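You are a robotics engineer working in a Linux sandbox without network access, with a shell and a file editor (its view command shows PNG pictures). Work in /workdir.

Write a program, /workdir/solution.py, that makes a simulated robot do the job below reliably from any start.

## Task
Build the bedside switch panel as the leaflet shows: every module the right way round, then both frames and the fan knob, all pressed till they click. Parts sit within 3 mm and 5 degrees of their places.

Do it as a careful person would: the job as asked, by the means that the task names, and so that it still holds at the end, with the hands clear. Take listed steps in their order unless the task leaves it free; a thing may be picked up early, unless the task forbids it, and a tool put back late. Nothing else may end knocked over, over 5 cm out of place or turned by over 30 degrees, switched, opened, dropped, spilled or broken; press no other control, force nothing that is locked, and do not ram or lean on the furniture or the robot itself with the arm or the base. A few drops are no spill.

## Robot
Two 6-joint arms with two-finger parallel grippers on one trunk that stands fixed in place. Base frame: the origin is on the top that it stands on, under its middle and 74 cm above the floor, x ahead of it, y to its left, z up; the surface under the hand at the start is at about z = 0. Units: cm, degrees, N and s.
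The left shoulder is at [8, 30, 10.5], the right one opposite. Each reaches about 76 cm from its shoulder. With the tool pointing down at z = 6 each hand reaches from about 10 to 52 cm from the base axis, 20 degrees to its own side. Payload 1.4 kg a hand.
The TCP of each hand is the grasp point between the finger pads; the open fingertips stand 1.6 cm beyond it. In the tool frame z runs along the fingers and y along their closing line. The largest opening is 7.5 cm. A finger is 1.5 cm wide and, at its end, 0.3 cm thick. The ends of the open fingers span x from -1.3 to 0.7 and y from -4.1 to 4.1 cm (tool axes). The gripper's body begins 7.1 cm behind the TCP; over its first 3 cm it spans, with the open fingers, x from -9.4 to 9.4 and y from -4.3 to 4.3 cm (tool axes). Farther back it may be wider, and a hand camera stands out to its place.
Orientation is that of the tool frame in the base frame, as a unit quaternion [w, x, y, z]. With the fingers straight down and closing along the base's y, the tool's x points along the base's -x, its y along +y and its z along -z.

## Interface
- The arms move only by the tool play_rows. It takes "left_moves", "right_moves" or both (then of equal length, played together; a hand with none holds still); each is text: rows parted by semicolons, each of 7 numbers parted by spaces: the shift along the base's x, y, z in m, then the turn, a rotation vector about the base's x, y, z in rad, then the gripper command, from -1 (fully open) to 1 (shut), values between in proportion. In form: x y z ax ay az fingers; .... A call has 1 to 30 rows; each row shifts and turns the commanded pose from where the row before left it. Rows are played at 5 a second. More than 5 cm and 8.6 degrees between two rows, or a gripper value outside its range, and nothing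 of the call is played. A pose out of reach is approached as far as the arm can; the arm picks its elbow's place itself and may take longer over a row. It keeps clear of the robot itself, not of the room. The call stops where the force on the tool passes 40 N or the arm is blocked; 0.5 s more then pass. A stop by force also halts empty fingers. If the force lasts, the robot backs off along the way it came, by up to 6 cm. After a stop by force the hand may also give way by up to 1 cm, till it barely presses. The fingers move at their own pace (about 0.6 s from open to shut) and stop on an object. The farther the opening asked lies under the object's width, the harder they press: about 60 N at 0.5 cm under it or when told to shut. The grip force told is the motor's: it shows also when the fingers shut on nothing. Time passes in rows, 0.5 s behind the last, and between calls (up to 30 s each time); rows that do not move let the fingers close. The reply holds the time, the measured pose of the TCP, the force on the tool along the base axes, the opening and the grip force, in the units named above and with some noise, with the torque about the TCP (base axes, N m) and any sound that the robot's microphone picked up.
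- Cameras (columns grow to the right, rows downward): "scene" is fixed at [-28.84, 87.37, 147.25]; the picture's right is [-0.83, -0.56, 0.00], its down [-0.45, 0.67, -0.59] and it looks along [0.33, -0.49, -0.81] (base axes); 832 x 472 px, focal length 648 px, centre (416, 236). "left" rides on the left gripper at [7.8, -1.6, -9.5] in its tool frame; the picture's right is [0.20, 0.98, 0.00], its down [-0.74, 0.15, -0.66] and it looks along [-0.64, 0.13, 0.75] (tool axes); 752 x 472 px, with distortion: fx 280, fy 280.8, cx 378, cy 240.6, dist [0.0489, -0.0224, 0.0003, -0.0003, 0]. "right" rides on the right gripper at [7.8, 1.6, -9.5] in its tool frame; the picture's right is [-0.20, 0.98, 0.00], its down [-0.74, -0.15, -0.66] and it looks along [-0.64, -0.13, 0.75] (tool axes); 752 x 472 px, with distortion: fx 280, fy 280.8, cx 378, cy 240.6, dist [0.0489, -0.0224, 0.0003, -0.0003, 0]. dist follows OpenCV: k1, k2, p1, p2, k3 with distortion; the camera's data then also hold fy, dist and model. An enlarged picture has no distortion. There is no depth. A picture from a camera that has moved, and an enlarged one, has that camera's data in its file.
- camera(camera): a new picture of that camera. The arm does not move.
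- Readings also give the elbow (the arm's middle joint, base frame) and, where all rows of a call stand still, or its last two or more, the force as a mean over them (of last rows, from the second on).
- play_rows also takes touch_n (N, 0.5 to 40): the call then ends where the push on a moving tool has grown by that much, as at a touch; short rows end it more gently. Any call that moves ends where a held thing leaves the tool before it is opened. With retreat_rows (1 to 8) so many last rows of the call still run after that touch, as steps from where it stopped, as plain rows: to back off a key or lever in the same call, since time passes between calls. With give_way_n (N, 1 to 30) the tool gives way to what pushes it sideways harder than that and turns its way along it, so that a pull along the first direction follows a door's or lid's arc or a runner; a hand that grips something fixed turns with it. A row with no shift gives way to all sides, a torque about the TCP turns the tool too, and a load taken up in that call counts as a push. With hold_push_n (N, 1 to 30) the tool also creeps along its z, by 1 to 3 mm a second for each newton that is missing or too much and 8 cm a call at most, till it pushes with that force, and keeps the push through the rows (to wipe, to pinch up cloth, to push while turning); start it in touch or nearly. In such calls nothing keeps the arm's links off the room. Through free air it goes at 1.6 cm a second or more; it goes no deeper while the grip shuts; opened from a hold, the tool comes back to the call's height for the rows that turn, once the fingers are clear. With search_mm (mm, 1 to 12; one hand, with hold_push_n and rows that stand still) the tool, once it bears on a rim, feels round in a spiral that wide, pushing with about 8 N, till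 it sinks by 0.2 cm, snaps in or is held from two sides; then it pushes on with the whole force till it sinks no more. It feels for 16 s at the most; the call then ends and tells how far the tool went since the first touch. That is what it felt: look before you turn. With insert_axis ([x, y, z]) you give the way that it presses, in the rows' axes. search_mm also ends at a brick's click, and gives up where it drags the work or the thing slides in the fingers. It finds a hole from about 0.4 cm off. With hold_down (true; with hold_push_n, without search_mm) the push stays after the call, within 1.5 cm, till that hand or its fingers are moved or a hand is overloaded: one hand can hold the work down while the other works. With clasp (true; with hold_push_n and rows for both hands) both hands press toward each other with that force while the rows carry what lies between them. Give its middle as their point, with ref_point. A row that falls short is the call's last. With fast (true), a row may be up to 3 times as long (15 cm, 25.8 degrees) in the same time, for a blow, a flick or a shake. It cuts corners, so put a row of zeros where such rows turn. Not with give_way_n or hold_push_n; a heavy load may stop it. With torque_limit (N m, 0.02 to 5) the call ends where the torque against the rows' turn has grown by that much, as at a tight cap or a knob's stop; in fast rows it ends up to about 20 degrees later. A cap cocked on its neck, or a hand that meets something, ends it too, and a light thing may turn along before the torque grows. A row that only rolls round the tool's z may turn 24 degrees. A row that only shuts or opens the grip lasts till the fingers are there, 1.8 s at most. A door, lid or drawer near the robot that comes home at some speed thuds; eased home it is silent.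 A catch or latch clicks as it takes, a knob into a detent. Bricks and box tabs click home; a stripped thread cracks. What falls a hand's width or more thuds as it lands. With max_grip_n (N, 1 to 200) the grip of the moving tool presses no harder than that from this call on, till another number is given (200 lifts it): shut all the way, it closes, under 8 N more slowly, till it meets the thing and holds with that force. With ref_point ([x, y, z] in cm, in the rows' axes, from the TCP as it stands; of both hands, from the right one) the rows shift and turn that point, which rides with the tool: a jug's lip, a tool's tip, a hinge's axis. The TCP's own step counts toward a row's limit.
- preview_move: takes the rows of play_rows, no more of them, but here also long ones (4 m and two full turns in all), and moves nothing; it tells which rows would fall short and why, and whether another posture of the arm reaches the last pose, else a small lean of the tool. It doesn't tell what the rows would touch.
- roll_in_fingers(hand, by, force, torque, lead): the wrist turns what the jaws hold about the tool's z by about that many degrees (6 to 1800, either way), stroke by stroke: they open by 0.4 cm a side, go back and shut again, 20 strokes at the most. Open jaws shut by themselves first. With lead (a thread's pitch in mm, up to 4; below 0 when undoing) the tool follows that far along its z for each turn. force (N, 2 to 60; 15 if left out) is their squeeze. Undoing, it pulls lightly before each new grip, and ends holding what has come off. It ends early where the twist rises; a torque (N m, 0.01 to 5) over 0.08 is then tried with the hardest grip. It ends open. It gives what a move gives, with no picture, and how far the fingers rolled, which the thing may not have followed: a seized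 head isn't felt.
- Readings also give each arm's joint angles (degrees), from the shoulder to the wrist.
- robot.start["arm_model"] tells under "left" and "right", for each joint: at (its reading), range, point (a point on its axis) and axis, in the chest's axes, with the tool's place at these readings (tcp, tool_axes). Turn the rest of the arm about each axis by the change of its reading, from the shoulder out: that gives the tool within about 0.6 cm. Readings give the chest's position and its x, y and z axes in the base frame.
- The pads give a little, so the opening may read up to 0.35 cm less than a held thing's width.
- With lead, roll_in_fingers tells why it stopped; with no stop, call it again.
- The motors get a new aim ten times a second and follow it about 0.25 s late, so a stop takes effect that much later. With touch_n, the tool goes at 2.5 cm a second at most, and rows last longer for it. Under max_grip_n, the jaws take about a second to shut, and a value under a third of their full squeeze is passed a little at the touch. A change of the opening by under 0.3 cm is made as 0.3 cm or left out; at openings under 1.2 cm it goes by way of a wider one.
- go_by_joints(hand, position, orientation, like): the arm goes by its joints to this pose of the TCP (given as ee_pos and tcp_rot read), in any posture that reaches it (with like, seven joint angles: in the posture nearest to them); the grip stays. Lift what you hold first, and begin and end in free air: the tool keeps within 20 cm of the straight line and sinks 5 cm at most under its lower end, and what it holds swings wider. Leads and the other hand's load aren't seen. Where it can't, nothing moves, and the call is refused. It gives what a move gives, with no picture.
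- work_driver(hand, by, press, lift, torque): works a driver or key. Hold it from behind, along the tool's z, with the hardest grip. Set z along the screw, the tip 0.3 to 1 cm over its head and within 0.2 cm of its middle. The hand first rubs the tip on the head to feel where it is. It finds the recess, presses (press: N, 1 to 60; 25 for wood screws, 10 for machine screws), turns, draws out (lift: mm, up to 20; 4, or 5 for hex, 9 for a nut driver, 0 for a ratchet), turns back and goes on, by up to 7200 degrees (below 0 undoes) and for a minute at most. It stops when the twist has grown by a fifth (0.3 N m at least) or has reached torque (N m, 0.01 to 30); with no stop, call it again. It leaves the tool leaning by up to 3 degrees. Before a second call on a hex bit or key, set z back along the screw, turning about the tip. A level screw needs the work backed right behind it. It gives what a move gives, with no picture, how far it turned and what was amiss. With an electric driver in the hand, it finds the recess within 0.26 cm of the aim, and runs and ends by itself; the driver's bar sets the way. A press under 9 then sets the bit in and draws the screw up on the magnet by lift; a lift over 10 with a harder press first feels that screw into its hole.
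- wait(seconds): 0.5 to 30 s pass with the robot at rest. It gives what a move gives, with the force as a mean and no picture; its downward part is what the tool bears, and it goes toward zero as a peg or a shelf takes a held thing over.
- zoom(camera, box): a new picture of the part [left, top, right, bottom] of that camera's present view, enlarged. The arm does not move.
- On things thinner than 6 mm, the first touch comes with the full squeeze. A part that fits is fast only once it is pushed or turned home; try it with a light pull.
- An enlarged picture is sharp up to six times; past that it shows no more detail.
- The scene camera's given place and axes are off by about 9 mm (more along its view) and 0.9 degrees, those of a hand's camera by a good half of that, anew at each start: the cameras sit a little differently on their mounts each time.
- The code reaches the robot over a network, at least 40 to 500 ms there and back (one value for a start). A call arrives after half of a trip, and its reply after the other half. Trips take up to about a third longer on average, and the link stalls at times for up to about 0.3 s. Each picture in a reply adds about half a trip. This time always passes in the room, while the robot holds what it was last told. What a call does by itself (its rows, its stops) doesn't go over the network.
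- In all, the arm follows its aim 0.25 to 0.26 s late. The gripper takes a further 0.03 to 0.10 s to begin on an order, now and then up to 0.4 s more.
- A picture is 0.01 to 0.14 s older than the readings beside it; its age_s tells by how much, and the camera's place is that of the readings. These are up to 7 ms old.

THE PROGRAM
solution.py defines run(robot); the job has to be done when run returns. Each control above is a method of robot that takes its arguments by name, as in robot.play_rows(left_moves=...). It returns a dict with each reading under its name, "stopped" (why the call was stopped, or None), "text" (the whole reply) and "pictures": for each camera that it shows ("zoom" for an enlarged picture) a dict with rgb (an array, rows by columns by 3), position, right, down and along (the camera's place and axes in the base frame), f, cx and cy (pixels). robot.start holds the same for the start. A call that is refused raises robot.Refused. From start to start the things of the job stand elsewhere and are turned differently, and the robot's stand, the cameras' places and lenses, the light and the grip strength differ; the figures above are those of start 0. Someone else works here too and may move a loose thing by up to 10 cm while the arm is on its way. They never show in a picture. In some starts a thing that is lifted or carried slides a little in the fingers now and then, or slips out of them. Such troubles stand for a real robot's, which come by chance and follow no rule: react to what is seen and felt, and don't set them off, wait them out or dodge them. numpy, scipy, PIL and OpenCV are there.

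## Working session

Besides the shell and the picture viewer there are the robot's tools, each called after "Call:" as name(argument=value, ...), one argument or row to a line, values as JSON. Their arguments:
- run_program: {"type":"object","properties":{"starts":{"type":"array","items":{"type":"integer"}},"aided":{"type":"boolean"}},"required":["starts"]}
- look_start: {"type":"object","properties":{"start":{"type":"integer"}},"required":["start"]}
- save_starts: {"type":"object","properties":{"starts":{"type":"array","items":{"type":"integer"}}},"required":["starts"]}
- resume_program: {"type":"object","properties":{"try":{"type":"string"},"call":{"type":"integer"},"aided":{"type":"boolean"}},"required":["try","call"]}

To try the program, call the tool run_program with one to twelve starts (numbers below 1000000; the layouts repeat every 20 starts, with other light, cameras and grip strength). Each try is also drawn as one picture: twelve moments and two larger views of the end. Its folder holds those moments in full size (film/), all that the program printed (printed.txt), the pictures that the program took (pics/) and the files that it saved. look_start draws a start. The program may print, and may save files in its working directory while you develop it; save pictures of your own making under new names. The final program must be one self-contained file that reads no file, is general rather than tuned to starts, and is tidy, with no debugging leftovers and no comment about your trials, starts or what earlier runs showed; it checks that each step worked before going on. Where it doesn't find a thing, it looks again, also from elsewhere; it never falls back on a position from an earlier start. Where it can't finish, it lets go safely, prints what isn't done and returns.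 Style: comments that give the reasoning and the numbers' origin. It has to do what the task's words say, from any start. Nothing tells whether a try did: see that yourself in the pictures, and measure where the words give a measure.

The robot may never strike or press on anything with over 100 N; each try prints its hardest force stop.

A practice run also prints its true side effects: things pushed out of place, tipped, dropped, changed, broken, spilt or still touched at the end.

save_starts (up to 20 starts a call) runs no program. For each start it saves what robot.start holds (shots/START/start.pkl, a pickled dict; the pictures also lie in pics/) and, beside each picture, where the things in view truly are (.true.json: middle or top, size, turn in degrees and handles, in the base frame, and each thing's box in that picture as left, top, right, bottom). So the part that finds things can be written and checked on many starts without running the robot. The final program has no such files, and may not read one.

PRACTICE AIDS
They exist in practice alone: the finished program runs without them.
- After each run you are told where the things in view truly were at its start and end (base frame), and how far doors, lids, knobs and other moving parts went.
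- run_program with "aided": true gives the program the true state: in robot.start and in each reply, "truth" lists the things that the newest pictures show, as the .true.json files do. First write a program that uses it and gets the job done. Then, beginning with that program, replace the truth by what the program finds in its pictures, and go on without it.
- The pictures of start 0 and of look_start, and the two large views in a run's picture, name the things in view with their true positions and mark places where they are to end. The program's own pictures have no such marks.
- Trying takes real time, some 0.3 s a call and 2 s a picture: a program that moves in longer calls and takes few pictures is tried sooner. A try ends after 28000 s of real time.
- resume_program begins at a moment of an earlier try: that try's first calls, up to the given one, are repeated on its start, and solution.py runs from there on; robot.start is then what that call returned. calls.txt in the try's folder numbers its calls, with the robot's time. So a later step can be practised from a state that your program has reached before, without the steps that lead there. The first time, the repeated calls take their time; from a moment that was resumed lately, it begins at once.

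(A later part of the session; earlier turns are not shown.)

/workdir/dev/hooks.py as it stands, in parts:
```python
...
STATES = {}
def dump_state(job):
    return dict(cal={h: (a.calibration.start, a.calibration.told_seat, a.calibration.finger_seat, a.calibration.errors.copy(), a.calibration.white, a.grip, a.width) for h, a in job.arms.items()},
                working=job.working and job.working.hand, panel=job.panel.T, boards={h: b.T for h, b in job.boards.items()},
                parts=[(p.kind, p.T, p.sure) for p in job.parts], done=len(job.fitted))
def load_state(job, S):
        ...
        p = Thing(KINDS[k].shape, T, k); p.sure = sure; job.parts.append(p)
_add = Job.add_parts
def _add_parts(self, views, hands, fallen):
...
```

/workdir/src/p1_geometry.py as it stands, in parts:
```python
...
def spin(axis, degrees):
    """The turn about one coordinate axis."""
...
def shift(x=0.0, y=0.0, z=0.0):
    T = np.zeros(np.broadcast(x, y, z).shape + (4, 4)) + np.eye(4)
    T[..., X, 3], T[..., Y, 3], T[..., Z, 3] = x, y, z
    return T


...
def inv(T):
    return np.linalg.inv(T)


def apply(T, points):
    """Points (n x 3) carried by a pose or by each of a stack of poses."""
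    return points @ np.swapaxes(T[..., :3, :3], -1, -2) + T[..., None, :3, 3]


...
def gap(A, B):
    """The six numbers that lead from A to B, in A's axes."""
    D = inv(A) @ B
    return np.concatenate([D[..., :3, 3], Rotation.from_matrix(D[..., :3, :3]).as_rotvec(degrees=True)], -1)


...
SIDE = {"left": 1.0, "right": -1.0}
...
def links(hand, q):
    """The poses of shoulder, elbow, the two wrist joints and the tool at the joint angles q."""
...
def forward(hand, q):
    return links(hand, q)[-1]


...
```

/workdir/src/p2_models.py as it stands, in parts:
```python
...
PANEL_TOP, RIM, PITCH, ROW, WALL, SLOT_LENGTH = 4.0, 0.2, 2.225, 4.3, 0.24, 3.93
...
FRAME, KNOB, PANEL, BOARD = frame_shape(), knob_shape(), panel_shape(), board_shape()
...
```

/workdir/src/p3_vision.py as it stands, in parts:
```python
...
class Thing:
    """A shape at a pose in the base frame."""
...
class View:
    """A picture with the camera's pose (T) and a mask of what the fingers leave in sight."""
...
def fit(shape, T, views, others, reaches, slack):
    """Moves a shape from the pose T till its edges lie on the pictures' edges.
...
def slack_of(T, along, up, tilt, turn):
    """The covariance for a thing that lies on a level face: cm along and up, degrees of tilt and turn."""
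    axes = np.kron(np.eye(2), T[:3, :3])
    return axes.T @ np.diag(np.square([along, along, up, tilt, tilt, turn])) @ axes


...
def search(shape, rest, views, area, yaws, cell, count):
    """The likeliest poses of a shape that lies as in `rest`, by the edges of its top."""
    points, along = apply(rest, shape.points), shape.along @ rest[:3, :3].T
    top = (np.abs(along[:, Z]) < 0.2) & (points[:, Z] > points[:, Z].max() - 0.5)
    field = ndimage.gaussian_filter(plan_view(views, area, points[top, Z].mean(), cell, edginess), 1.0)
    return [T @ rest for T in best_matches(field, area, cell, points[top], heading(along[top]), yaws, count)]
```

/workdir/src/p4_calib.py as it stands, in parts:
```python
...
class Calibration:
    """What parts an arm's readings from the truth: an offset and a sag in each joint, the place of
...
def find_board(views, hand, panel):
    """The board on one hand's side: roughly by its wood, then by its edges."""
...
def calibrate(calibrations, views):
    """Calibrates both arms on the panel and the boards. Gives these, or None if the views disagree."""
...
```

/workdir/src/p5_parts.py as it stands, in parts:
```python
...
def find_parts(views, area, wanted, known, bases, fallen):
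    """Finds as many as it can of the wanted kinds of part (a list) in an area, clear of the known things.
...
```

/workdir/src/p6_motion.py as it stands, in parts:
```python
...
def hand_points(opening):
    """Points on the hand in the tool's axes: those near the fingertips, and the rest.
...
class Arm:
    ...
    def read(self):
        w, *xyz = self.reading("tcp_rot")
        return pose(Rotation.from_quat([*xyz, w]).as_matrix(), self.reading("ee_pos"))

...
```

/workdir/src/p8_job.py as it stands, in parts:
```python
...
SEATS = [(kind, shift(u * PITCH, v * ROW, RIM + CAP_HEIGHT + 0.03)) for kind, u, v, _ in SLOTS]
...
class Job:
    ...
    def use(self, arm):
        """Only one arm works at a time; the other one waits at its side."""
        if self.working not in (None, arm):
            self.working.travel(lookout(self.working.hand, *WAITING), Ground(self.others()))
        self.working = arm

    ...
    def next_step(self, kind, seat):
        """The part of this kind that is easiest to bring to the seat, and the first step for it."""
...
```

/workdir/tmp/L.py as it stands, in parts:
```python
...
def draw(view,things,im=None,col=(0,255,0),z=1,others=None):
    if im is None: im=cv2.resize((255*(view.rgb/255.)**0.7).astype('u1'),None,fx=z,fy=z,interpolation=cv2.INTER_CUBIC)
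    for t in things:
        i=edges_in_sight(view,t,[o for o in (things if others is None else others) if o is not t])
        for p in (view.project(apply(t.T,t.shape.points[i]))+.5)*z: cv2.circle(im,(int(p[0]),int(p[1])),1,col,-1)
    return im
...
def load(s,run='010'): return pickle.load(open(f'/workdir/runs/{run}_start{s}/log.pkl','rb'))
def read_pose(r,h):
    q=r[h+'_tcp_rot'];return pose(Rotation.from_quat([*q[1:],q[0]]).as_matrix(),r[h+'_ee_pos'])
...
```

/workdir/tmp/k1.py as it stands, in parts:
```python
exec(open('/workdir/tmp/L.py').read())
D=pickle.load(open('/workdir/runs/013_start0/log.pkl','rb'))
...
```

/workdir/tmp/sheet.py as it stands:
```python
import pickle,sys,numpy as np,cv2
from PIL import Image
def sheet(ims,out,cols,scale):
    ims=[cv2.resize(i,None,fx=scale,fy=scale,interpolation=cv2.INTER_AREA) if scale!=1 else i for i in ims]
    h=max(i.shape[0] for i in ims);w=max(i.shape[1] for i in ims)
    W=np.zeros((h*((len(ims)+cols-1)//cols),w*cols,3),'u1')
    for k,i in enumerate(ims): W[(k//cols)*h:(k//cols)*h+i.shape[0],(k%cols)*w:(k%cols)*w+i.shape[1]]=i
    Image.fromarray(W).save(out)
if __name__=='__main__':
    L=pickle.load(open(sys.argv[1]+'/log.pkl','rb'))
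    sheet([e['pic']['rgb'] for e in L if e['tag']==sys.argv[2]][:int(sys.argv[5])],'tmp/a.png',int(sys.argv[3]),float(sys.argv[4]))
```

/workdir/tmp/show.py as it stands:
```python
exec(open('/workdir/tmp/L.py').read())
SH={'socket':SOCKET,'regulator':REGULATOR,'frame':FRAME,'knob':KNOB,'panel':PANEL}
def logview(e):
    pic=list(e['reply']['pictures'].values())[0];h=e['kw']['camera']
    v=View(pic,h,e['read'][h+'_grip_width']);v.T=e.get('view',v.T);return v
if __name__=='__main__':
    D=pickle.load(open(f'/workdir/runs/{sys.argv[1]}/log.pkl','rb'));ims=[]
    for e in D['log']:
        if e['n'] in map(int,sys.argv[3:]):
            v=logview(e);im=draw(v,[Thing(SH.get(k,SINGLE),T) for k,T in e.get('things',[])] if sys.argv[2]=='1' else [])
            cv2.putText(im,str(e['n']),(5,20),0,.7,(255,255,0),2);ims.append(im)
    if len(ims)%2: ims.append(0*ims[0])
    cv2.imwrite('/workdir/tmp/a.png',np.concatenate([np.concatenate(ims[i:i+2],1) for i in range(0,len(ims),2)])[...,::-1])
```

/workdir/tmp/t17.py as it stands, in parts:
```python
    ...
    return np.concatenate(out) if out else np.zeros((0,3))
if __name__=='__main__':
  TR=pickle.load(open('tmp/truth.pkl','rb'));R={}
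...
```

```bash
cd /workdir && cat > tmp/c1.py <<'EOF'
exec(open('/workdir/tmp/L.py').read())
import re,collections
O=[]
for s in (1,2,4,5):
    out,rd=pickle.load(open(f'/workdir/runs/014_start{s}/prev.pkl','rb'));O+=[(*o,rd) for o in out]
if __name__=='__main__':
    print(len(O),O[0][3].keys())
    c=collections.Counter(re.sub(r'[-\d.]+','N',o[2])[:230] for o in O)
    for k,v in c.most_common(9): print(v,k)
    for o in [o for o in O if 'body' in o[2]][:3]: print(o[2][:700],'\n')
EOF
python3 tmp/c1.py
```

```text
1040 dict_keys(['stopped', 'every row is in reach', 'truth'])
708 every row is in reach
13 left hand would fall short: row N, N, N, N, N, N, N, N, N, N (row N: the arm would meet the robot's body; short by N cm and N degrees; no clear posture reaches the last pose from here)
10 left hand would fall short: row N, N, N, N, N, N, N, N, N, N, N, N (row N: the arm would meet the robot's body; short by N cm and N degrees; no clear posture reaches the last pose from here)
10 left hand would fall short: row N, N, N (row N: the arm would meet the robot's body; short by N cm and N degrees; no clear posture reaches the last pose from here; it does with the tool turned by [N, N, N] degrees about the base a
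10 left hand would fall short: row N, N, N, N, N, N, N, N (row N: the arm would meet the robot's body; short by N cm and N degrees; no clear posture reaches the last pose from here)
9 left hand would fall short: row N, N, N, N, N, N (row N: the arm would meet the robot's body; short by N cm and N degrees; no clear posture reaches the last pose from here; it does with the tool turned by [N, N, N] degrees about t
9 right hand would fall short: row N, N, N, N, N (row N: the arm would meet the robot's body; short by N cm and N degrees; no clear posture reaches the last pose from here)
8 right hand would fall short: row N, N (row N: the arm would meet the robot's body; short by N cm and N degrees; no clear posture reaches the last pose from here; it does with the tool turned by [N, N, N] degrees about the base axe
8 right hand would fall short: row N, N, N (row N: the arm would meet the robot's body; short by N cm and N degrees; no clear posture reaches the last pose from here; it does with the tool turned by [N, N, N] degrees about the base 
right hand would fall short: row 25, 26, 27, 28, 29 (row 25: the arm would meet the robot's body; short by 0.7 cm and 2.0 degrees; no clear posture reaches the last pose from here; it does with the tool turned by [3.0, -10.0, -11.0] degrees about the base axes) 

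right hand would fall short: row 22, 23 (row 22: the arm would meet the robot's body; short by 0.4 cm and 2.0 degrees; no clear posture reaches the last pose from here; it does with the tool turned by [8.0, 26.0, -12.0] degrees about the base axes) 

right hand would fall short: row 20, 21, 22, 23, 24, 25, 26, 27, 28, 29 (row 20: the arm would meet the robot's body; short by 1.2 cm and 4.0 degrees; no clear posture reaches the last pose from here) 
```

```bash
cd /workdir && cat > tmp/c2.py <<'EOF'
exec(open('/workdir/tmp/c1.py').read().split('\nif __name__')[0])
print(collections.Counter(re.search(r'\(row \d+: ([^;]*)',o[2]).group(1) if 'short' in o[2] else o[2][:30] for o in O))
FREE=[];HIT=[]
for h,qs,text,_,rd in O:
    m=re.search(r'\(row (\d+): ([^;]*); short by ([\d.]+)',text)
    q=qs*([1,1,1,1,1,1] if h=='left' else [-1,1,1,1,-1,-1])
    if not m: FREE+=list(q[1:]);continue
    k=int(m.group(1));FREE+=list(q[1:k])
    if 'body' in m.group(2): HIT.append(q[k])
FREE,HIT=np.array(FREE),np.array(HIT)
pickle.dump((FREE,HIT),open('/workdir/tmp/selfcol.pkl','wb'))
P=forward('left',HIT)[:,:3,3]
far=P[:,1]<-8;mast=(~far)&(np.hypot(P[:,0],P[:,1])<np.hypot(P[:,0]-6,P[:,1]-30))
print(len(FREE),len(HIT),far.sum(),mast.sum())
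import matplotlib;matplotlib.use('Agg');import matplotlib.pyplot as plt
fig,ax=plt.subplots(1,3,figsize=(17,6))
PF=forward('left',FREE)[:,:3,3]
ax[0].plot(PF[:,0],PF[:,1],'g.',ms=1);ax[0].plot(P[:,0],P[:,1],'r.');ax[0].set_aspect(1)
own=~far&~mast
ax[1].plot(FREE[:,2],FREE[:,3],'g.',ms=1);ax[1].plot(HIT[own,2],HIT[own,3],'r.');ax[1].set_xlabel('q3');ax[1].set_ylabel('q4')
ax[2].plot(FREE[:,2],FREE[:,1],'g.',ms=1);ax[2].plot(HIT[own,2],HIT[own,1],'r.');ax[2].set_xlabel('q3');ax[2].set_ylabel('q2')
plt.tight_layout();plt.savefig('/workdir/tmp/a.png',dpi=75)
EOF
python3 tmp/c2.py
```

```text
Counter({'every row is in reach': 708, "the arm would meet the robot's body": 329, 'the arm would meet the other arm': 3})
27502 329 4 99Traceback (most recent call last):
  File "/workdir/tmp/c2.py", line 15, in <module>
    import matplotlib;matplotlib.use('Agg');import matplotlib.pyplot as plt
    ^^^^^^^^^^^^^^^^^
ModuleNotFoundError: No module named 'matplotlib'
```

```bash
cd /workdir && cat > tmp/c3.py <<'EOF'
exec(open('/workdir/tmp/L.py').read())
FREE,HIT=pickle.load(open('/workdir/tmp/selfcol.pkl','rb'))
def seg(P,a,b):
    a,b=a[...,None,:],b[...,None,:];d=b-a;t=np.clip(((P-a)*d).sum(-1)/(d*d).sum(-1),0,1)
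    return np.linalg.norm(P-a-t[...,None]*d,axis=-1)
def feats(q):
    S,E,Pi,R,T=links('left',q);s,e,p,r=(x[...,:3,3] for x in (S,E,Pi,R))
    tips,body,cam=hand_points(5.6)
    groups={'fing':apply(T,np.r_[tips,body[:60]]),'rail':apply(T,body[60:-6]),'motor':apply(T,np.array([(-4.4,0,z) for z in (-9,-11,-13.5,-16.6)])),'cam':apply(T,cam),'wrist':np.stack([p,(p+r)/2,r],-2),'fore':np.stack([e+(p-e)*t for t in (.5,.75,.9)],-2)}
    one=np.ones_like(s)
    obs={'base':(one*[6,30,0],one*[6,30,10.5]),'upper':(s,e),'mast':(one*[0,0,0],one*[0,0,80]),'obase':(one*[6,-30,0],one*[6,-30,10.5])}
    return {(g,o):seg(P,*ab).min(-1) for g,P in groups.items() for o,ab in obs.items() if (g,o)!=('fore','upper')}
if __name__=='__main__':
    F,H=feats(FREE),feats(HIT);left=np.ones(len(HIT),bool)
    for k in F: 
        lo=np.percentile(F[k],0.02);print(k,'free min %.1f'%F[k].min(),'%.1f'%lo,'hits below',(H[k]<lo).sum(),(H[k]<lo+1).sum(),(H[k]<lo+2).sum())
    m=np.min([H[k]-F[k].min() for k in F if F[k].min()<16],0);print(np.percentile(m,[10,50,75,90,95,100]))
    for i in np.argsort(-m)[:14]: print(HIT[i].round(0),forward('left',HIT[i])[:3,3].round(0),sorted([(round(H[k][i],1),k) for k in H])[:3])
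EOF
python3 tmp/c3.py | sed 's/np.float64//g'
```

```text
('fing', 'base') free min 5.0 5.4 hits below 1 29 103
('fing', 'upper') free min 3.6 4.0 hits below 1 51 118
('fing', 'mast') free min 0.1 0.5 hits below 6 24 40
('fing', 'obase') free min 7.4 8.4 hits below 2 2 2
('rail', 'base') free min 5.7 6.0 hits below 2 11 41
('rail', 'upper') free min 4.6 4.9 hits below 5 22 77
('rail', 'mast') free min 0.1 0.5 hits below 4 29 42
('rail', 'obase') free min 7.9 8.9 hits below 2 2 2
('motor', 'base') free min 10.0 10.7 hits below 0 1 5
('motor', 'upper') free min 8.1 8.9 hits below 0 0 4
('motor', 'mast') free min 1.9 3.8 hits below 10 15 19
('motor', 'obase') free min 13.3 14.6 hits below 2 2 2
('cam', 'base') free min 4.3 4.5 hits below 0 8 29
('cam', 'upper') free min 2.4 2.5 hits below 0 26 64
('cam', 'mast') free min 0.1 0.3 hits below 0 6 7
('cam', 'obase') free min 7.9 9.6 hits below 0 1 1
('wrist', 'base') free min 10.0 11.2 hits below 0 0 0
('wrist', 'upper') free min 8.1 9.4 hits below 0 0 0
('wrist', 'mast') free min 1.8 3.1 hits below 11 14 22
('wrist', 'obase') free min 13.9 17.6 hits below 2 3 4
('fore', 'base') free min 11.9 12.4 hits below 0 0 0
('fore', 'mast') free min 1.6 2.7 hits below 8 10 14
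('fore', 'obase') free min 20.8 23.6 hits below 2 3 4
[0.33 1.56 2.42 3.84 4.63 6.43]
[-104.  -10.   41.   66.   38.  -89.] [ 8. 10.  6.] [((6.6), ('fing', 'mast')), ((7.2), ('rail', 'mast')), ((9.0), ('wrist', 'mast'))]
[-82.  29.  16.  83.  10.  11.] [12. 12.  5.] [((6.0), ('fing', 'mast')), ((6.2), ('rail', 'mast')), ((8.6), ('cam', 'upper'))]
[-111.  -24.   59.   51.   23.   86.] [10. 11.  5.] [((8.9), ('fing', 'mast')), ((9.9), ('rail', 'mast')), ((10.3), ('fing', 'upper'))]
[126.   0.  49.  60. -26. -43.] [ 7. 46.  4.] [((9.7), ('fing', 'upper')), ((10.4), ('rail', 'upper')), ((11.2), ('fing', 'base'))]
[-56. -19.  60.  51. -24. -83.] [ 5. 12.  3.] [((7.5), ('cam', 'mast')), ((10.1), ('fing', 'mast')), ((10.2), ('fing', 'upper'))]
[-57. -20.  57.  57. -32. -75.] [ 3. 12.  6.] [((8.8), ('fing', 'mast')), ((9.1), ('cam', 'mast')), ((9.7), ('fing', 'upper'))]
[-71.  29.  20.  76. -22. -27.] [5. 9. 3.] [((5.3), ('fing', 'mast')), ((6.3), ('rail', 'mast')), ((7.5), ('cam', 'mast'))]
[ -85.   26.    8.   52.  -12. -106.] [  2. -10.   3.] [((5.3), ('fing', 'mast')), ((6.1), ('rail', 'mast')), ((8.7), ('fore', 'mast'))]
[102.  -3.  38.  77. -18. -16.] [10. 43.  8.] [((8.1), ('cam', 'upper')), ((8.7), ('fing', 'upper')), ((9.8), ('rail', 'upper'))]
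[38.  9. 40. 74. 22. 25.] [10. 43.  6.] [((7.3), ('cam', 'upper')), ((9.0), ('fing', 'upper')), ((9.9), ('rail', 'upper'))]
[ -59.   11.   52.    9.  -47. -101.] [ 8. -3.  3.] [((4.9), ('fing', 'mast')), ((7.6), ('cam', 'mast')), ((8.9), ('rail', 'mast'))]
[-72.  17.  27.  72. -22. -37.] [ 3. 10.  5.] [((4.9), ('fing', 'mast')), ((5.8), ('rail', 'mast')), ((7.4), ('cam', 'mast'))]
[-101.  -11.   49.   37.   44.  -60.] [10.  5.  4.] [((4.9), ('fing', 'mast')), ((5.4), ('rail', 'mast')), ((8.6), ('motor', 'mast'))]
[-74. -41.  66.  23.  22. -21.] [17. 10.  5.] [((8.3), ('cam', 'upper')), ((9.6), ('cam', 'base')), ((13.7), ('fing', 'mast'))]
```

```bash
cd /workdir && cat > tmp/c4.py <<'EOF'
exec(open('/workdir/tmp/c3.py').read().split('\nif __name__')[0])
def allpts(q):
    S,E,Pi,R,T=links('left',q);tips,body,cam=hand_points(5.6)
    return apply(T,np.r_[tips,body,cam])
P=allpts(FREE).reshape(-1,3)
ims=[]
for z0,z1 in ((0,3),(3,6),(6,9),(9,13),(13,20),(20,35)):
    im=np.zeros((360,280,3),'u1');Q=P[(P[:,2]>z0)&(P[:,2]<z1)]
    i=((45-Q[:,1])*4).astype(int);j=((Q[:,0]+25)*4).astype(int);ok=(i>=0)&(i<360)&(j>=0)&(j<280);im[i[ok],j[ok]]=(0,160,0)
    for x,y in ((0,0),(6,30),(6,-30)): cv2.circle(im,(int((x+25)*4),int((45-y)*4)),3,(0,0,255),-1)
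    cv2.putText(im,f'{z0}-{z1}',(5,20),0,.6,(255,255,255));ims.append(im)
cv2.imwrite('/workdir/tmp/a.png',np.r_[np.concatenate(ims[:3],1),np.concatenate(ims[3:],1)])
EOF
python3 tmp/c4.py
```

```text
(no output)
```

View /workdir/tmp/a.png

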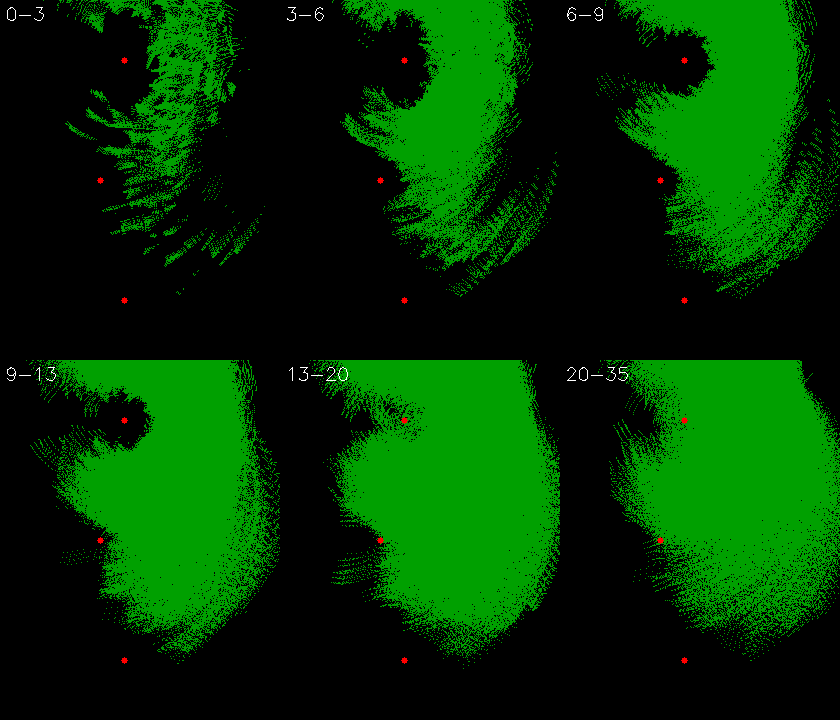

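```bash
cd /workdir && export OMP_NUM_THREADS=1 && cat > tmp/c5.py <<'EOF'
exec(open('/workdir/tmp/c3.py').read().split('\nif __name__')[0])
from scipy.optimize import minimize
def prep(q):
    S,E,Pi,R,T=links('left',q);s,e,p,r=(x[...,:3,3] for x in (S,E,Pi,R))
    tips,body,cam=hand_points(5.6)
    stalk=np.array([(4,-1.6,-12.5),(0.7,0,-11)])
    G=[apply(T,np.r_[tips[::3],body[:-6:2]]),apply(T,cam),np.stack([(e+p)/2,e+(p-e)*.75,p,(p+r)/2,r,r+(T[...,:3,Z]*6)],-2)]
    one=np.ones_like(s)
    base=[np.min([seg(P,one*[6,y,0],one*[6,y,10.5]).min(-1) for y in (30,-30)],0) for P in G]
    upper=[seg(P,s,e).min(-1) for P in G[:2]]
    plate=[np.linalg.norm(np.maximum(abs(P-[6,30,0])-[4,10.5,1],0),axis=-1).min(-1) for P in G[:2]]
    return G,np.array(base),np.array(upper),np.array(plate)
def room(D,x):
    G,base,upper,plate=D
    mast=[np.hypot(P[...,0]-x[5],P[...,1]).min(-1) for P in G]
    foot=[np.hypot(np.maximum(np.hypot(P[...,0]-x[5],P[...,1])-x[8],0),np.maximum(P[...,2]-x[9],0)).min(-1) for P in G[:2]]
    return np.array([base[0]-x[0],base[1]-x[1],base[2]-x[2],upper[0]-x[3],upper[1]-x[4],mast[0]-x[6],mast[1]-x[6],mast[2]-x[7],foot[0]-x[10],foot[1]-x[10],plate[0]-x[11],plate[1]-x[11]])
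H=prep(HIT);x0=np.array([6.5,6,10,5.5,4.5,-3,4,7,6,3,2,2.])
F0=prep(FREE);sel=room(F0,x0).min(0)<4;F=prep(FREE[sel]);print(sel.sum())
def loss(x): return 6*np.maximum(room(H,x).min(0)+.2,0).sum()+np.maximum(.2-room(F,x).min(0),0).sum()
r=minimize(loss,x0,method='Powell',options=dict(maxfev=1200,xtol=.05));x=r.x;print(x)
h=room(H,x);f=room(F,x).min(0)
print('hits',np.percentile(h.min(0),[5,50,90,97,99,100]),np.bincount(h.argmin(0)));print('free',(f<0).sum(),np.percentile(f,[0,.5,2]))
for i in np.argsort(-h.min(0))[:8]: print(HIT[i].round(0),forward('left',HIT[i])[:3,3].round(0),h[:,i].round(1))
EOF
time python3 tmp/c5.py
```

```text
9683
[ 6.02  3.59  9.11  6.    3.4  -3.52  2.25  6.41 64.87 12.99 -0.2   0.63]
hits [-1.32  0.2   0.2   0.2   0.2   0.28] [  3   0   0  79  24   7   7  21 187   0   1]
free 218 [-1.94 -0.79 -0.06]
[-110.  -13.   20.   84.  -11.   85.] [ 0. 10. 15.] [11.7 20.  17.   9.7 17.2  4.2 13.4  3.9  0.3  9.4 13.1 22.6]
[-104.   -7.   26.   83.    5.   22.] [ 5. 15. 12.] [ 7.4 11.4 14.6  5.4  4.   3.5 20.1  1.3  0.2 10.2  9.1 21.4]
[-89.  20.  19.  74.  12.  23.] [12.  9.  5.] [13.3 14.2 19.7 12.5  7.4  3.7 15.4  3.8  0.2  4.2  8.3 16.3]
[ 68. -22.  46.  73.  -6. -15.] [12. 38.  7.] [ 3.2  5.4  7.9  1.2  2.2 38.4 30.9 29.7  0.2  5.   4.  16.2]
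[-45. -42.  48.  79.  14.  79.] [19. 28. 11.] [ 2.3 14.8  5.2  0.8 13.4 22.7 39.2 21.9  0.2  8.7  9.8 21.8]
[103. -27.  46.  69.   9. -62.] [ 4. 44.  7.] [ 5.1 11.4  8.4  3.2 10.4 38.3 43.1 27.2  0.2  2.   4.2 13.9]
[-83.  -2.  49.  -2.  -6.   7.] [ 9. -6.  3.] [15.4 17.4 13.6 23.2 16.3  6.5 10.1  6.5  0.2  0.2 20.7 10.1]
[-75. -52.  46.  67.  23. -18.] [14. 19. 13.] [ 6.1  1.7  8.8  4.7  0.3 17.3 24.9 18.1  0.2  2.1 10.5 13.3]
real	0m24.824s
user	0m24.540s
sys	0m0.281s
```

```bash
cd /workdir && export OMP_NUM_THREADS=1 && cat > tmp/c6.py <<'EOF'
exec(open('/workdir/tmp/c5.py').read().split('\ndef loss')[0])
def res(x): return np.r_[4*np.maximum(room(H,x).min(0)+.2,0),np.maximum(.2-room(F,x).min(0),0),(x-x0)*.3]
r=least_squares(res,x0,diff_step=.02,max_nfev=40);x=r.x;print(x)
h=room(H,x);f=room(F,x)
print('hits',np.percentile(h.min(0),[5,50,90,97,99,100]),np.bincount(h.argmin(0)));print('free',(f.min(0)<0).sum(),(f<0).sum(1),np.percentile(f.min(0),[0,.5,2]))
for i in np.argsort(-h.min(0))[:8]: print(HIT[i].round(0),forward('left',HIT[i])[:3,3].round(0),h[:,i].round(1))
EOF
time python3 tmp/c6.py
```

```text
9683
[ 7.33  5.8  10.    6.47  3.86 -3.59  2.76  8.76 -0.06  4.96  9.01  3.89]
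hits [-2.78 -0.58  0.52  0.95  1.44  2.9 ] [ 11  11   0 115  37   6   9  41  44   3  51   1]
free 922 [139  77   0 265 153  11  16  89 105  28 280   8] [-3.71 -2.28 -1.42]
[-86.  39. -11.  58.  22.  93.] [ 19. -14.   4.] [ 4.5 19.   7.2 24.3 25.4 11.5 24.9  2.9  5.7 21.8 25.8 32.2]
[-81.  53. -37.  42.  26. -34.] [ 20. -26.   4.] [ 2.   4.2  3.5 28.1 26.7 27.6 18.   7.4 21.6 11.9 38.1 32.9]
[-110.  -13.   20.   84.  -11.   85.] [ 0. 10. 15.] [10.4 17.8 16.1  9.3 16.8  3.7 13.   1.6  2.3 14.4  9.9 19.3]
[-111.  -24.   59.   51.   23.   86.] [10. 11.  5.] [ 4.9 13.6  6.1  4.  14.   8.1 17.9  6.9  2.1 15.7  1.5 13.6]
[-57. -20.  57.  57. -32. -75.] [ 3. 12.  6.] [ 4.4 15.1  5.9  3.7 14.8  8.3  7.4 13.   2.1  8.3  1.4 15.6]
[-104.  -10.   41.   66.   38.  -89.] [ 8. 10.  6.] [ 8.5 14.1 11.5  7.4 14.4  7.1  7.8  1.3  2.6  1.8  3.7  7.4]
[102.  -3.  38.  77. -18. -16.] [10. 43.  8.] [ 3.2  7.9  9.9  3.1  4.2 39.2 37.7 33.9 33.  34.8  1.2 15.4]
[109. -15.  43.  74.  -9. -22.] [ 6. 42.  8.] [ 2.2  5.8  8.2  1.6  4.3 37.5 36.1 28.9 31.3 32.8  1.  14. ]
real	0m6.003s
user	0m5.712s
sys	0m0.288s
```

```bash
cd /workdir && export OMP_NUM_THREADS=1 && cat > tmp/S.py <<'EOF'
exec(open('/workdir/tmp/L.py').read())
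def survey_of(run,k=0):
    D=pickle.load(open(f'/workdir/runs/{run}/log.pkl','rb'));st=D['start']
    E=[e for e in D['log'] if e['name']=='camera'][18*k:18*k+18]
    V=[View(e['reply']['pictures'][e['kw']['camera']],e['kw']['camera'],e['read'][e['kw']['camera']+'_grip_width']) for e in E]
    cal={h:Calibration(h,read_pose(st,h),inv(read_pose(st,h))@View(st['pictures'][h],h,0).told) for h in SIDE}
    return V,cal,E
EOF
cat > tmp/c7.py <<'EOF'
exec(open('/workdir/tmp/S.py').read())
V,cal,E=survey_of('013_start2')
t=time.process_time();r=calibrate(cal,V);print(r,time.process_time()-t,[c.errors for c in cal.values()])
T=shift(36.1,-1.3,4)@spin(Z,-98);P=Thing(PANEL,T)
for v in V:
    f=fit(PANEL,T,[v],[],(.8,.5,.3,.2),slack_of(T,.7,.5,1,1));print(v.hand,round(np.linalg.norm(v.T[:3,3]-T[:3,3])),'%.2f'%f.score,f.count,gap(T,f.T))
ims=[draw(v,[P]) for v in V[1:7]]
cv2.imwrite('/workdir/tmp/a.png',np.concatenate([np.concatenate(ims[i:i+2],1) for i in (0,2,4)])[...,::-1])
EOF
python3 tmp/c7.py
```

```text
None 3.632829804 [array([-0.04, -0.16,  0.03, -0.06, -0.89, -1.24,  0.03,  0.  , -0.  ,  0.1 ,  0.04,  0.  , -0.11, -0.35, -0.3 ]), array([ 0.59,  0.16,  0.02, -2.16, -2.19,  3.01,  0.  ,  0.  , -0.06, -0.1 , -0.04, -0.07,  0.32,  0.16,  0.22])]
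left 47 0.55 179 [-0.15 -0.05 -0.06 -0.27 -0.04 -0.36]
left 38 0.60 290 [ 0.    0.06 -0.14 -0.15  0.16 -0.4 ]
left 29 0.60 386 [-0.04  0.16  0.01  0.17  0.09 -0.17]
left 29 0.67 407 [ 0.09 -0.11  0.07 -0.02 -0.11 -0.56]
left 31 0.65 380 [ 0.06 -0.04  0.07  0.24 -0.02 -0.45]
left 39 0.59 255 [-0.4  -0.03  0.22 -0.24 -0.06 -0.34]
left 32 0.78 392 [-0.15  0.22  0.    0.02  0.03 -0.08]
left 36 0.00 0 [0. 0. 0. 0. 0. 0.]
left 39 0.00 0 [0. 0. 0. 0. 0. 0.]
right 45 0.76 134 [ 0.11 -0.08 -0.23 -0.19 -0.46 -0.04]
right 36 0.84 272 [ 0.02  0.08 -0.16 -0.06 -0.26 -0.17]
right 27 0.82 391 [-0.07  0.04  0.03 -0.1   0.12 -0.23]
right 27 0.84 426 [-0.11 -0.11  0.03 -0.3   0.24  0.07]
right 29 0.83 417 [-0.07  0.03  0.1  -0.17  0.17 -0.2 ]
right 37 0.80 269 [ 0.02  0.22  0.06 -0.04 -0.01 -0.45]
right 32 0.86 374 [ 0.03  0.2  -0.    0.08 -0.   -0.37]
right 34 0.00 0 [0. 0. 0. 0. 0. 0.]
right 37 0.00 0 [0. 0. 0. 0. 0. 0.]
```

View /workdir/tmp/a.png

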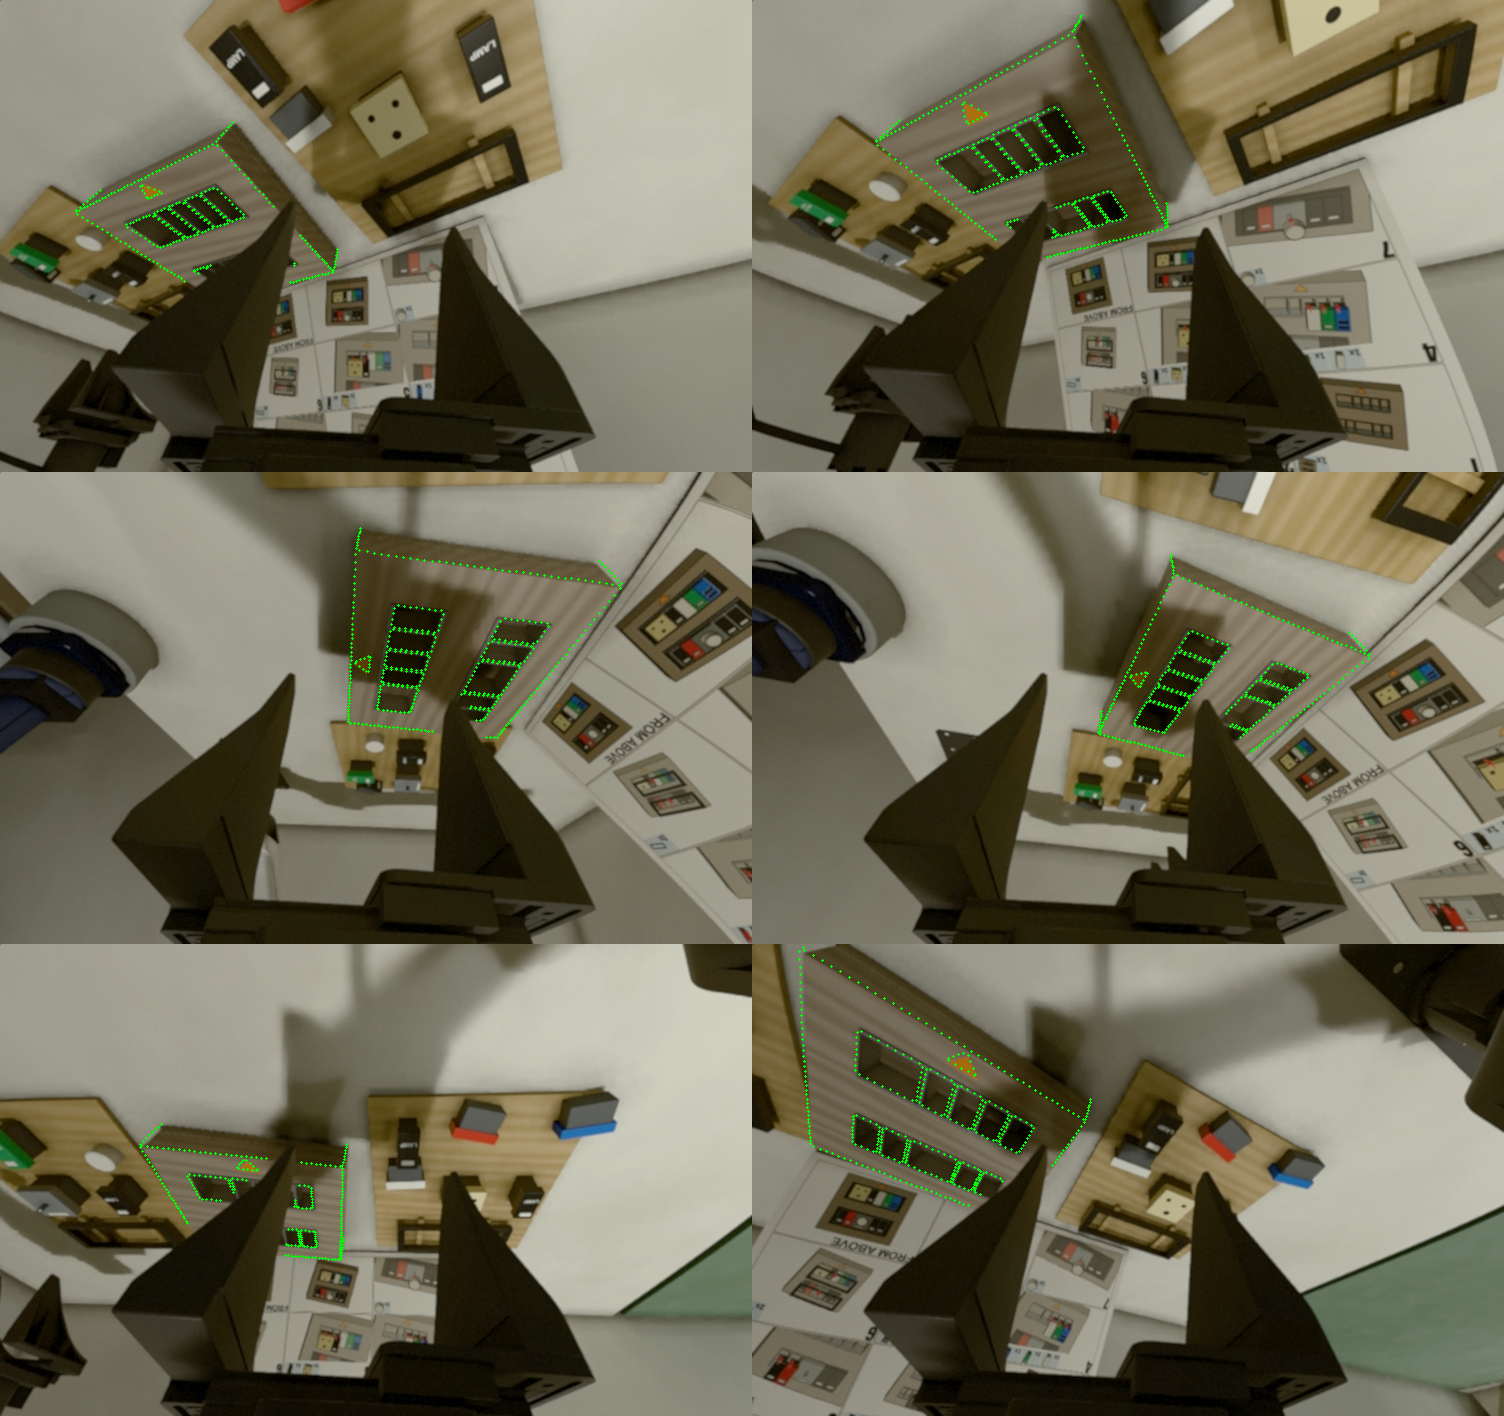

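```bash
cd /workdir && export OMP_NUM_THREADS=1 && cat > tmp/b1.py <<'EOF'
exec(open('/workdir/tmp/S.py').read())
def blur_of(rgb):
    light=(rgb.astype(np.float32).mean(-1)+12)**2
    def slope(im): return np.hypot(*np.gradient(im))
    fine,coarse=slope(light),slope(cv2.GaussianBlur(light,(0,0),1.5))
    peak=(coarse>np.percentile(coarse,98))&(fine>=cv2.dilate(fine,np.ones((3,3)))*.9)
    r=np.median(fine[peak]/coarse[peak]);return 1.5/np.sqrt(r*r-1)
def grain(rgb):
    im=rgb.astype(np.float32);d=im-cv2.GaussianBlur(im,(0,0),1);m=im.mean(-1)
    return [1.48*np.median(abs(d[s])) for s in (m>np.percentile(m,60),m<np.percentile(m,15))]
if __name__=='__main__':
  for s in range(20):
    st=pickle.load(open(f'/workdir/shots/{s}/start.pkl','rb'))
    print(s,*['%s b%.2f g%.1f/%.1f w%3.0f |'%(h[0],blur_of(st['pictures'][h]['rgb']),*grain(st['pictures'][h]['rgb']),np.percentile(st['pictures'][h]['rgb'][...,2],85)) for h in SIDE])
  for run in ('013_start0','013_start4'):
    D=pickle.load(open(f'/workdir/runs/{run}/log.pkl','rb'))
    for h in SIDE: print(run,h,[(e['name'][0],round(float(blur_of(list(e['reply']['pictures'].values())[0]['rgb'])),2)) for e in D['log'] if e['kw'].get('camera')==h][5:14])
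EOF
python3 tmp/b1.py
```

```text
0 l b0.71 g0.7/0.8 w146 | r b1.07 g1.4/1.3 w148 |
1 l b0.75 g1.6/1.7 w154 | r b0.81 g1.5/1.4 w137 |
2 l b1.10 g0.6/0.7 w157 | r b0.72 g1.0/1.0 w105 |
3 l b0.76 g0.6/0.8 w164 | r b0.83 g0.9/0.9 w117 |
4 l b0.70 g1.3/1.4 w148 | r b0.66 g1.4/1.5 w136 |
5 l b0.92 g0.7/0.8 w149 | r b1.00 g1.3/1.1 w144 |
6 l b0.67 g1.1/1.1 w149 | r b0.87 g0.7/0.8 w110 |
7 l b0.80 g0.8/0.9 w179 | r b0.70 g0.7/0.7 w161 |
8 l b0.97 g0.8/0.9 w176 | r b0.73 g2.0/1.9 w127 |
9 l b0.78 g1.0/1.1 w175 | r b0.69 g0.9/1.0 w120 |
10 l b0.81 g0.7/0.8 w149 | r b0.96 g1.1/1.0 w123 |
11 l b0.96 g1.1/1.1 w165 | r b0.80 g1.2/1.1 w135 |
12 l b0.86 g1.1/1.2 w187 | r b0.74 g0.6/0.7 w149 |
13 l b0.97 g1.5/1.5 w151 | r b0.69 g1.7/1.7 w148 |
14 l b0.68 g0.6/0.7 w164 | r b0.72 g0.6/0.7 w118 |
15 l b0.73 g1.2/1.2 w162 | r b0.70 g0.7/0.7 w138 |
16 l b0.96 g0.8/0.9 w167 | r b0.89 g1.6/1.6 w138 |
17 l b0.92 g0.6/0.7 w159 | r b0.97 g1.3/1.2 w105 |
18 l b0.78 g0.7/0.9 w175 | r b0.84 g1.0/1.1 w117 |
19 l b0.79 g0.8/1.0 w192 | r b0.73 g1.6/1.7 w172 |
013_start0 left [('c', 0.72), ('c', 0.65), ('c', 0.69), ('c', 0.68), ('z', 0.57), ('z', 0.58), ('z', 0.69), ('z', 0.73), ('z', 0.67)]
013_start0 right [('c', 1.02), ('c', 1.02), ('c', 1.03), ('c', 1.06), ('z', 0.96), ('z', 0.96), ('z', 1.11), ('z', 0.96), ('z', 0.99)]
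013_start4 left [('c', 0.7), ('c', 0.66), ('c', 0.67), ('c', 0.7), ('z', 0.63), ('z', 0.49)]
013_start4 right [('c', 0.64), ('c', 0.65), ('c', 0.63), ('c', 0.66), ('z', 0.57), ('z', 0.6), ('z', 0.66), ('c', 0.69), ('c', 0.69)]
```

```bash
cd /workdir && export OMP_NUM_THREADS=1 && cat > tmp/b2.py <<'EOF'
exec(open('/workdir/tmp/b1.py').read().split('\nif __name__')[0])
for run,h in (('013_start2','left'),('013_start0','right'),('013_start0','left'),('013_start4','left')):
    V,cal,E=survey_of(run);calibrate(cal,V)
    tr={}
    for e in E:
        for t in e['reply']['truth']: tr[(t['name'],round(t['centre'][0]),round(t['centre'][1]))]=t
    p=[t for t in tr.values() if t['name']=='switch panel'][0];T=shift(*p['centre'][:2],4)@spin(Z,p['yaw'])
    mine=[v for v in V if v.hand==h];b=np.median([blur_of(v.rgb) for v in mine]);print(run,h,round(b,2))
    for mode,k in ((1,0),(1,1),(1,2),(1,3),(2,1),(2,2)):
        if k and b<.8: continue
        for v in mine:
            im=(v.rgb.astype(np.float32)+12)**mode;a=k*(b*b-.68**2)
            v.image=np.maximum(im+a*(im-cv2.GaussianBlur(im,(0,0),1)),(.7**mode)*im)**(1/mode)
        fs=[fit(PANEL,T,[v],[],(.8,.5,.3,.2),slack_of(T,.7,.5,1,1)) for v in mine[1:7]]
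        fw=[fit(PANEL,T@shift(PITCH,.9),[v],[],(.3,.2),slack_of(T,.3,.2,1,1)).score for v in mine[1:7]]
        bases=[Thing(PANEL,T,'panel')]+[find_board(V,x,Thing(PANEL,T)) for x in SIDE]
        area=((3,-52 if h=='right' else -4),(52,52 if h=='left' else 4))
        P=find_parts(mine,area,[k for k,_ in SEATS],bases,bases,False)
        print(mode,k,'blur %.2f'%blur_of(mine[3].image-12),np.array([f.score for f in fs]),'wrong %.2f'%np.mean(fw),' '.join('%s%.2f'%(p.kind[:2],p.merit) for p in P))
EOF
python3 tmp/b2.py
```

```text
013_start2 left 1.08
1 0 blur 1.05 [0.6  0.6  0.67 0.65 0.59 0.78] wrong 0.22 bl0.64 pr0.64 so0.64 la0.56 ch0.53 la0.50 fr0.49
1 1 blur 0.92 [0.65 0.65 0.72 0.7  0.62 0.82] wrong 0.25 so0.69 bl0.68 pr0.67 la0.62 ch0.56 la0.54 fr0.52 re0.35
1 2 blur 0.83 [0.68 0.68 0.75 0.73 0.69 0.84] wrong 0.27 so0.72 bl0.70 pr0.69 la0.66 la0.59 ch0.58 fr0.56 re0.31
1 3 blur 0.76 [0.7  0.71 0.78 0.76 0.72 0.86] wrong 0.29 so0.74 bl0.71 pr0.70 la0.68 la0.61 fr0.59 ch0.59 re0.33
2 1 blur 0.91 [0.65 0.66 0.72 0.71 0.63 0.82] wrong 0.25 so0.69 bl0.69 pr0.67 la0.62 ch0.56 la0.55 fr0.53 re0.36
2 2 blur 0.82 [0.68 0.69 0.76 0.74 0.7  0.84] wrong 0.27 so0.72 bl0.70 pr0.69 la0.66 ch0.58 la0.58 fr0.57 re0.32
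013_start0 right 1.02
1 0 blur 1.02 [0.74 0.78 0.75 0.69 0.75 0.82] wrong 0.27 la0.45 la0.45 re0.43 se0.43 fr0.41 kn0.37
1 1 blur 0.91 [0.77 0.81 0.78 0.73 0.79 0.85] wrong 0.28 se0.49 la0.48 re0.47 la0.46 fr0.42 kn0.39 la0.31
1 2 blur 0.82 [0.79 0.83 0.81 0.76 0.81 0.86] wrong 0.29 la0.51 re0.50 se0.48 la0.48 kn0.41 fr0.40 la0.34
1 3 blur 0.76 [0.81 0.85 0.83 0.78 0.82 0.87] wrong 0.31 la0.52 re0.51 la0.51 se0.47 kn0.43 fr0.39 la0.38 la0.32
2 1 blur 0.90 [0.77 0.82 0.79 0.74 0.79 0.85] wrong 0.28 se0.49 la0.48 re0.47 la0.46 fr0.41 kn0.40 la0.32
2 2 blur 0.82 [0.8  0.84 0.82 0.77 0.81 0.87] wrong 0.30 la0.51 la0.50 re0.49 se0.46 kn0.42 fr0.39 la0.36 la0.30
013_start0 left 0.69
1 0 blur 0.67 [0.82 0.88 0.9  0.87 0.8  0.87] wrong 0.28 bl0.70 pr0.64 so0.63 la0.60 la0.59 fr0.55 ch0.49
013_start4 left 0.69
1 0 blur 0.67 [0.81 0.79 0.83 0.72 0.67 0.85] wrong 0.25 pr0.71 so0.71 bl0.69 ch0.66 la0.65 la0.53 fr0.51
```

```bash
cd /workdir && ls runs/013_start0/pics | head -8; ls runs/013_start0/pics | sed -n '60,66p'; du -sh runs/013_start0/pics runs; df -h . | tail -1; head -3 runs/013_start0/calls.txt; sed -n '39,42p' runs/013_start0/calls.txt; python3 - <<'EOF'
import pickle,glob,numpy as np
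from PIL import Image
D=pickle.load(open('/workdir/runs/013_start0/log.pkl','rb'))
E=[e for e in D['log'] if e['reply'].get('pictures')]
F=sorted(glob.glob('/workdir/runs/013_start0/pics/*.png'));print(len(E),len(F))
for k in (0,20,50): print(E[k]['n'],F[k+3][-20:],abs(np.array(Image.open(F[k+3]).convert('RGB')).astype(int)-list(E[k]['reply']['pictures'].values())[0]['rgb']).max())
EOF
```

```text
000_left.json
000_left.png
000_right.json
000_right.png
000_scene.json
000_scene.png
002_left.json
002_left.png
119_zoom.png
130_zoom.json
130_zoom.png
142_zoom.json
142_zoom.png
156_zoom.json
156_zoom.png
51M	runs/013_start0/pics
1.1G	runs
/dev/vda        252G  2.7G   79G   4% /
1 2.2 s play_rows
2 2.4 s camera
3 3.7 s play_rows
39 56.5 s play_rows
40 56.7 s zoom
41 57.6 s play_rows
42 59.7 s play_rows
115 118
2 t0/pics/002_left.png 0
61 t0/pics/072_zoom.png 0
279 t0/pics/316_zoom.png 0
```

```bash
cd /workdir && export OMP_NUM_THREADS=1 && cat > tmp/J.py <<'EOF'
exec(open('/workdir/tmp/L.py').read())
_h=open('/workdir/dev/hooks.py').read();exec(_h[_h.index('def dump_state'):_h.index('_add = Job')])
class Fake:
    def __init__(s,start): s.start=start
def job_at(D,n):
    job=Job(Fake(D['start']));load_state(job,D['states'][n]);job.link.reading=[e for e in D['log'] if e['n']==n][0]['read'];return job
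EOF
cat > tmp/p1.py <<'EOF'
exec(open('/workdir/tmp/J.py').read())
import cProfile,pstats
D=pickle.load(open('/workdir/runs/013_start0/log.pkl','rb'))
pr=cProfile.Profile();ts=[]
for n in D['states']:
    job=job_at(D,n);t=time.process_time();pr.enable();p,s=job.next_step(*job.open_seats[0]);pr.disable();ts.append(time.process_time()-t)
print(np.array(ts),sum(ts));pstats.Stats(pr).sort_stats('tottime').print_stats(10)
EOF
python3 tmp/p1.py | cut -c1-160 | grep -v '^$'
```

```text
[0.06 2.41 2.4  2.42 1.62 1.65 0.8  0.82 0.82 0.05 1.62 1.67 1.59 0.89 0.85 0.04 0.89 0.9  0.04 0.85 0.05 0.87 0.88 0.86 0.04 0.58 0.05 0.09 0.04 0.04 0.15] 26.
         940297 function calls in 26.055 seconds
   Ordered by: internal time
   List reduced from 167 to 10 due to restriction <10>
   ncalls  tottime  percall  cumtime  percall filename:lineno(function)
       31    4.442    0.143    5.516    0.178 /workdir/src/p7_plan.py:69(free_spots)
     3314    3.541    0.001    3.551    0.001 /workdir/src/p1_geometry.py:47(apply)
     1793    2.876    0.002    4.566    0.003 /workdir/src/p1_geometry.py:109(inverse)
     3879    2.656    0.001    5.002    0.001 /workdir/src/p6_motion.py:58(room)
    11959    1.379    0.000    1.379    0.000 {method 'reduce' of 'numpy.ufunc' objects}
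      172    1.370    0.008    1.370    0.008 {dilate}
    30342    1.330    0.000    1.396    0.000 /workdir/src/p1_geometry.py:19(spin)
    16611    1.268    0.000    1.812    0.000 /workdir/src/p6_motion.py:55(<genexpr>)
      250    1.008    0.004   18.256    0.073 /workdir/src/p7_plan.py:44(grasp_costs)
     1293    0.924    0.001    1.651    0.001 /workdir/src/p1_geometry.py:96(links)
```

```bash
cd /workdir && python3 tmp/show.py 013_start0 0 703 709 && python3 - <<'EOF'
import cv2,numpy as np
a=cv2.imread('/workdir/tmp/a.png');import glob
f=sorted(glob.glob('/workdir/runs/013_start0/film/*'));print(f)
EOF
```

```text
['/workdir/runs/013_start0/film/00_0s.png', '/workdir/runs/013_start0/film/01_35s.png', '/workdir/runs/013_start0/film/02_73s.png', '/workdir/runs/013_start0/film/03_122s.png', '/workdir/runs/013_start0/film/04_207s.png', '/workdir/runs/013_start0/film/05_268s.png', '/workdir/runs/013_start0/film/06_398s.png', '/workdir/runs/013_start0/film/07_495s.png', '/workdir/runs/013_start0/film/08_696s.png', '/workdir/runs/013_start0/film/09_962s.png', '/workdir/runs/013_start0/film/10_1066s.png', '/workdir/runs/013_start0/film/11_1185s.png']
```

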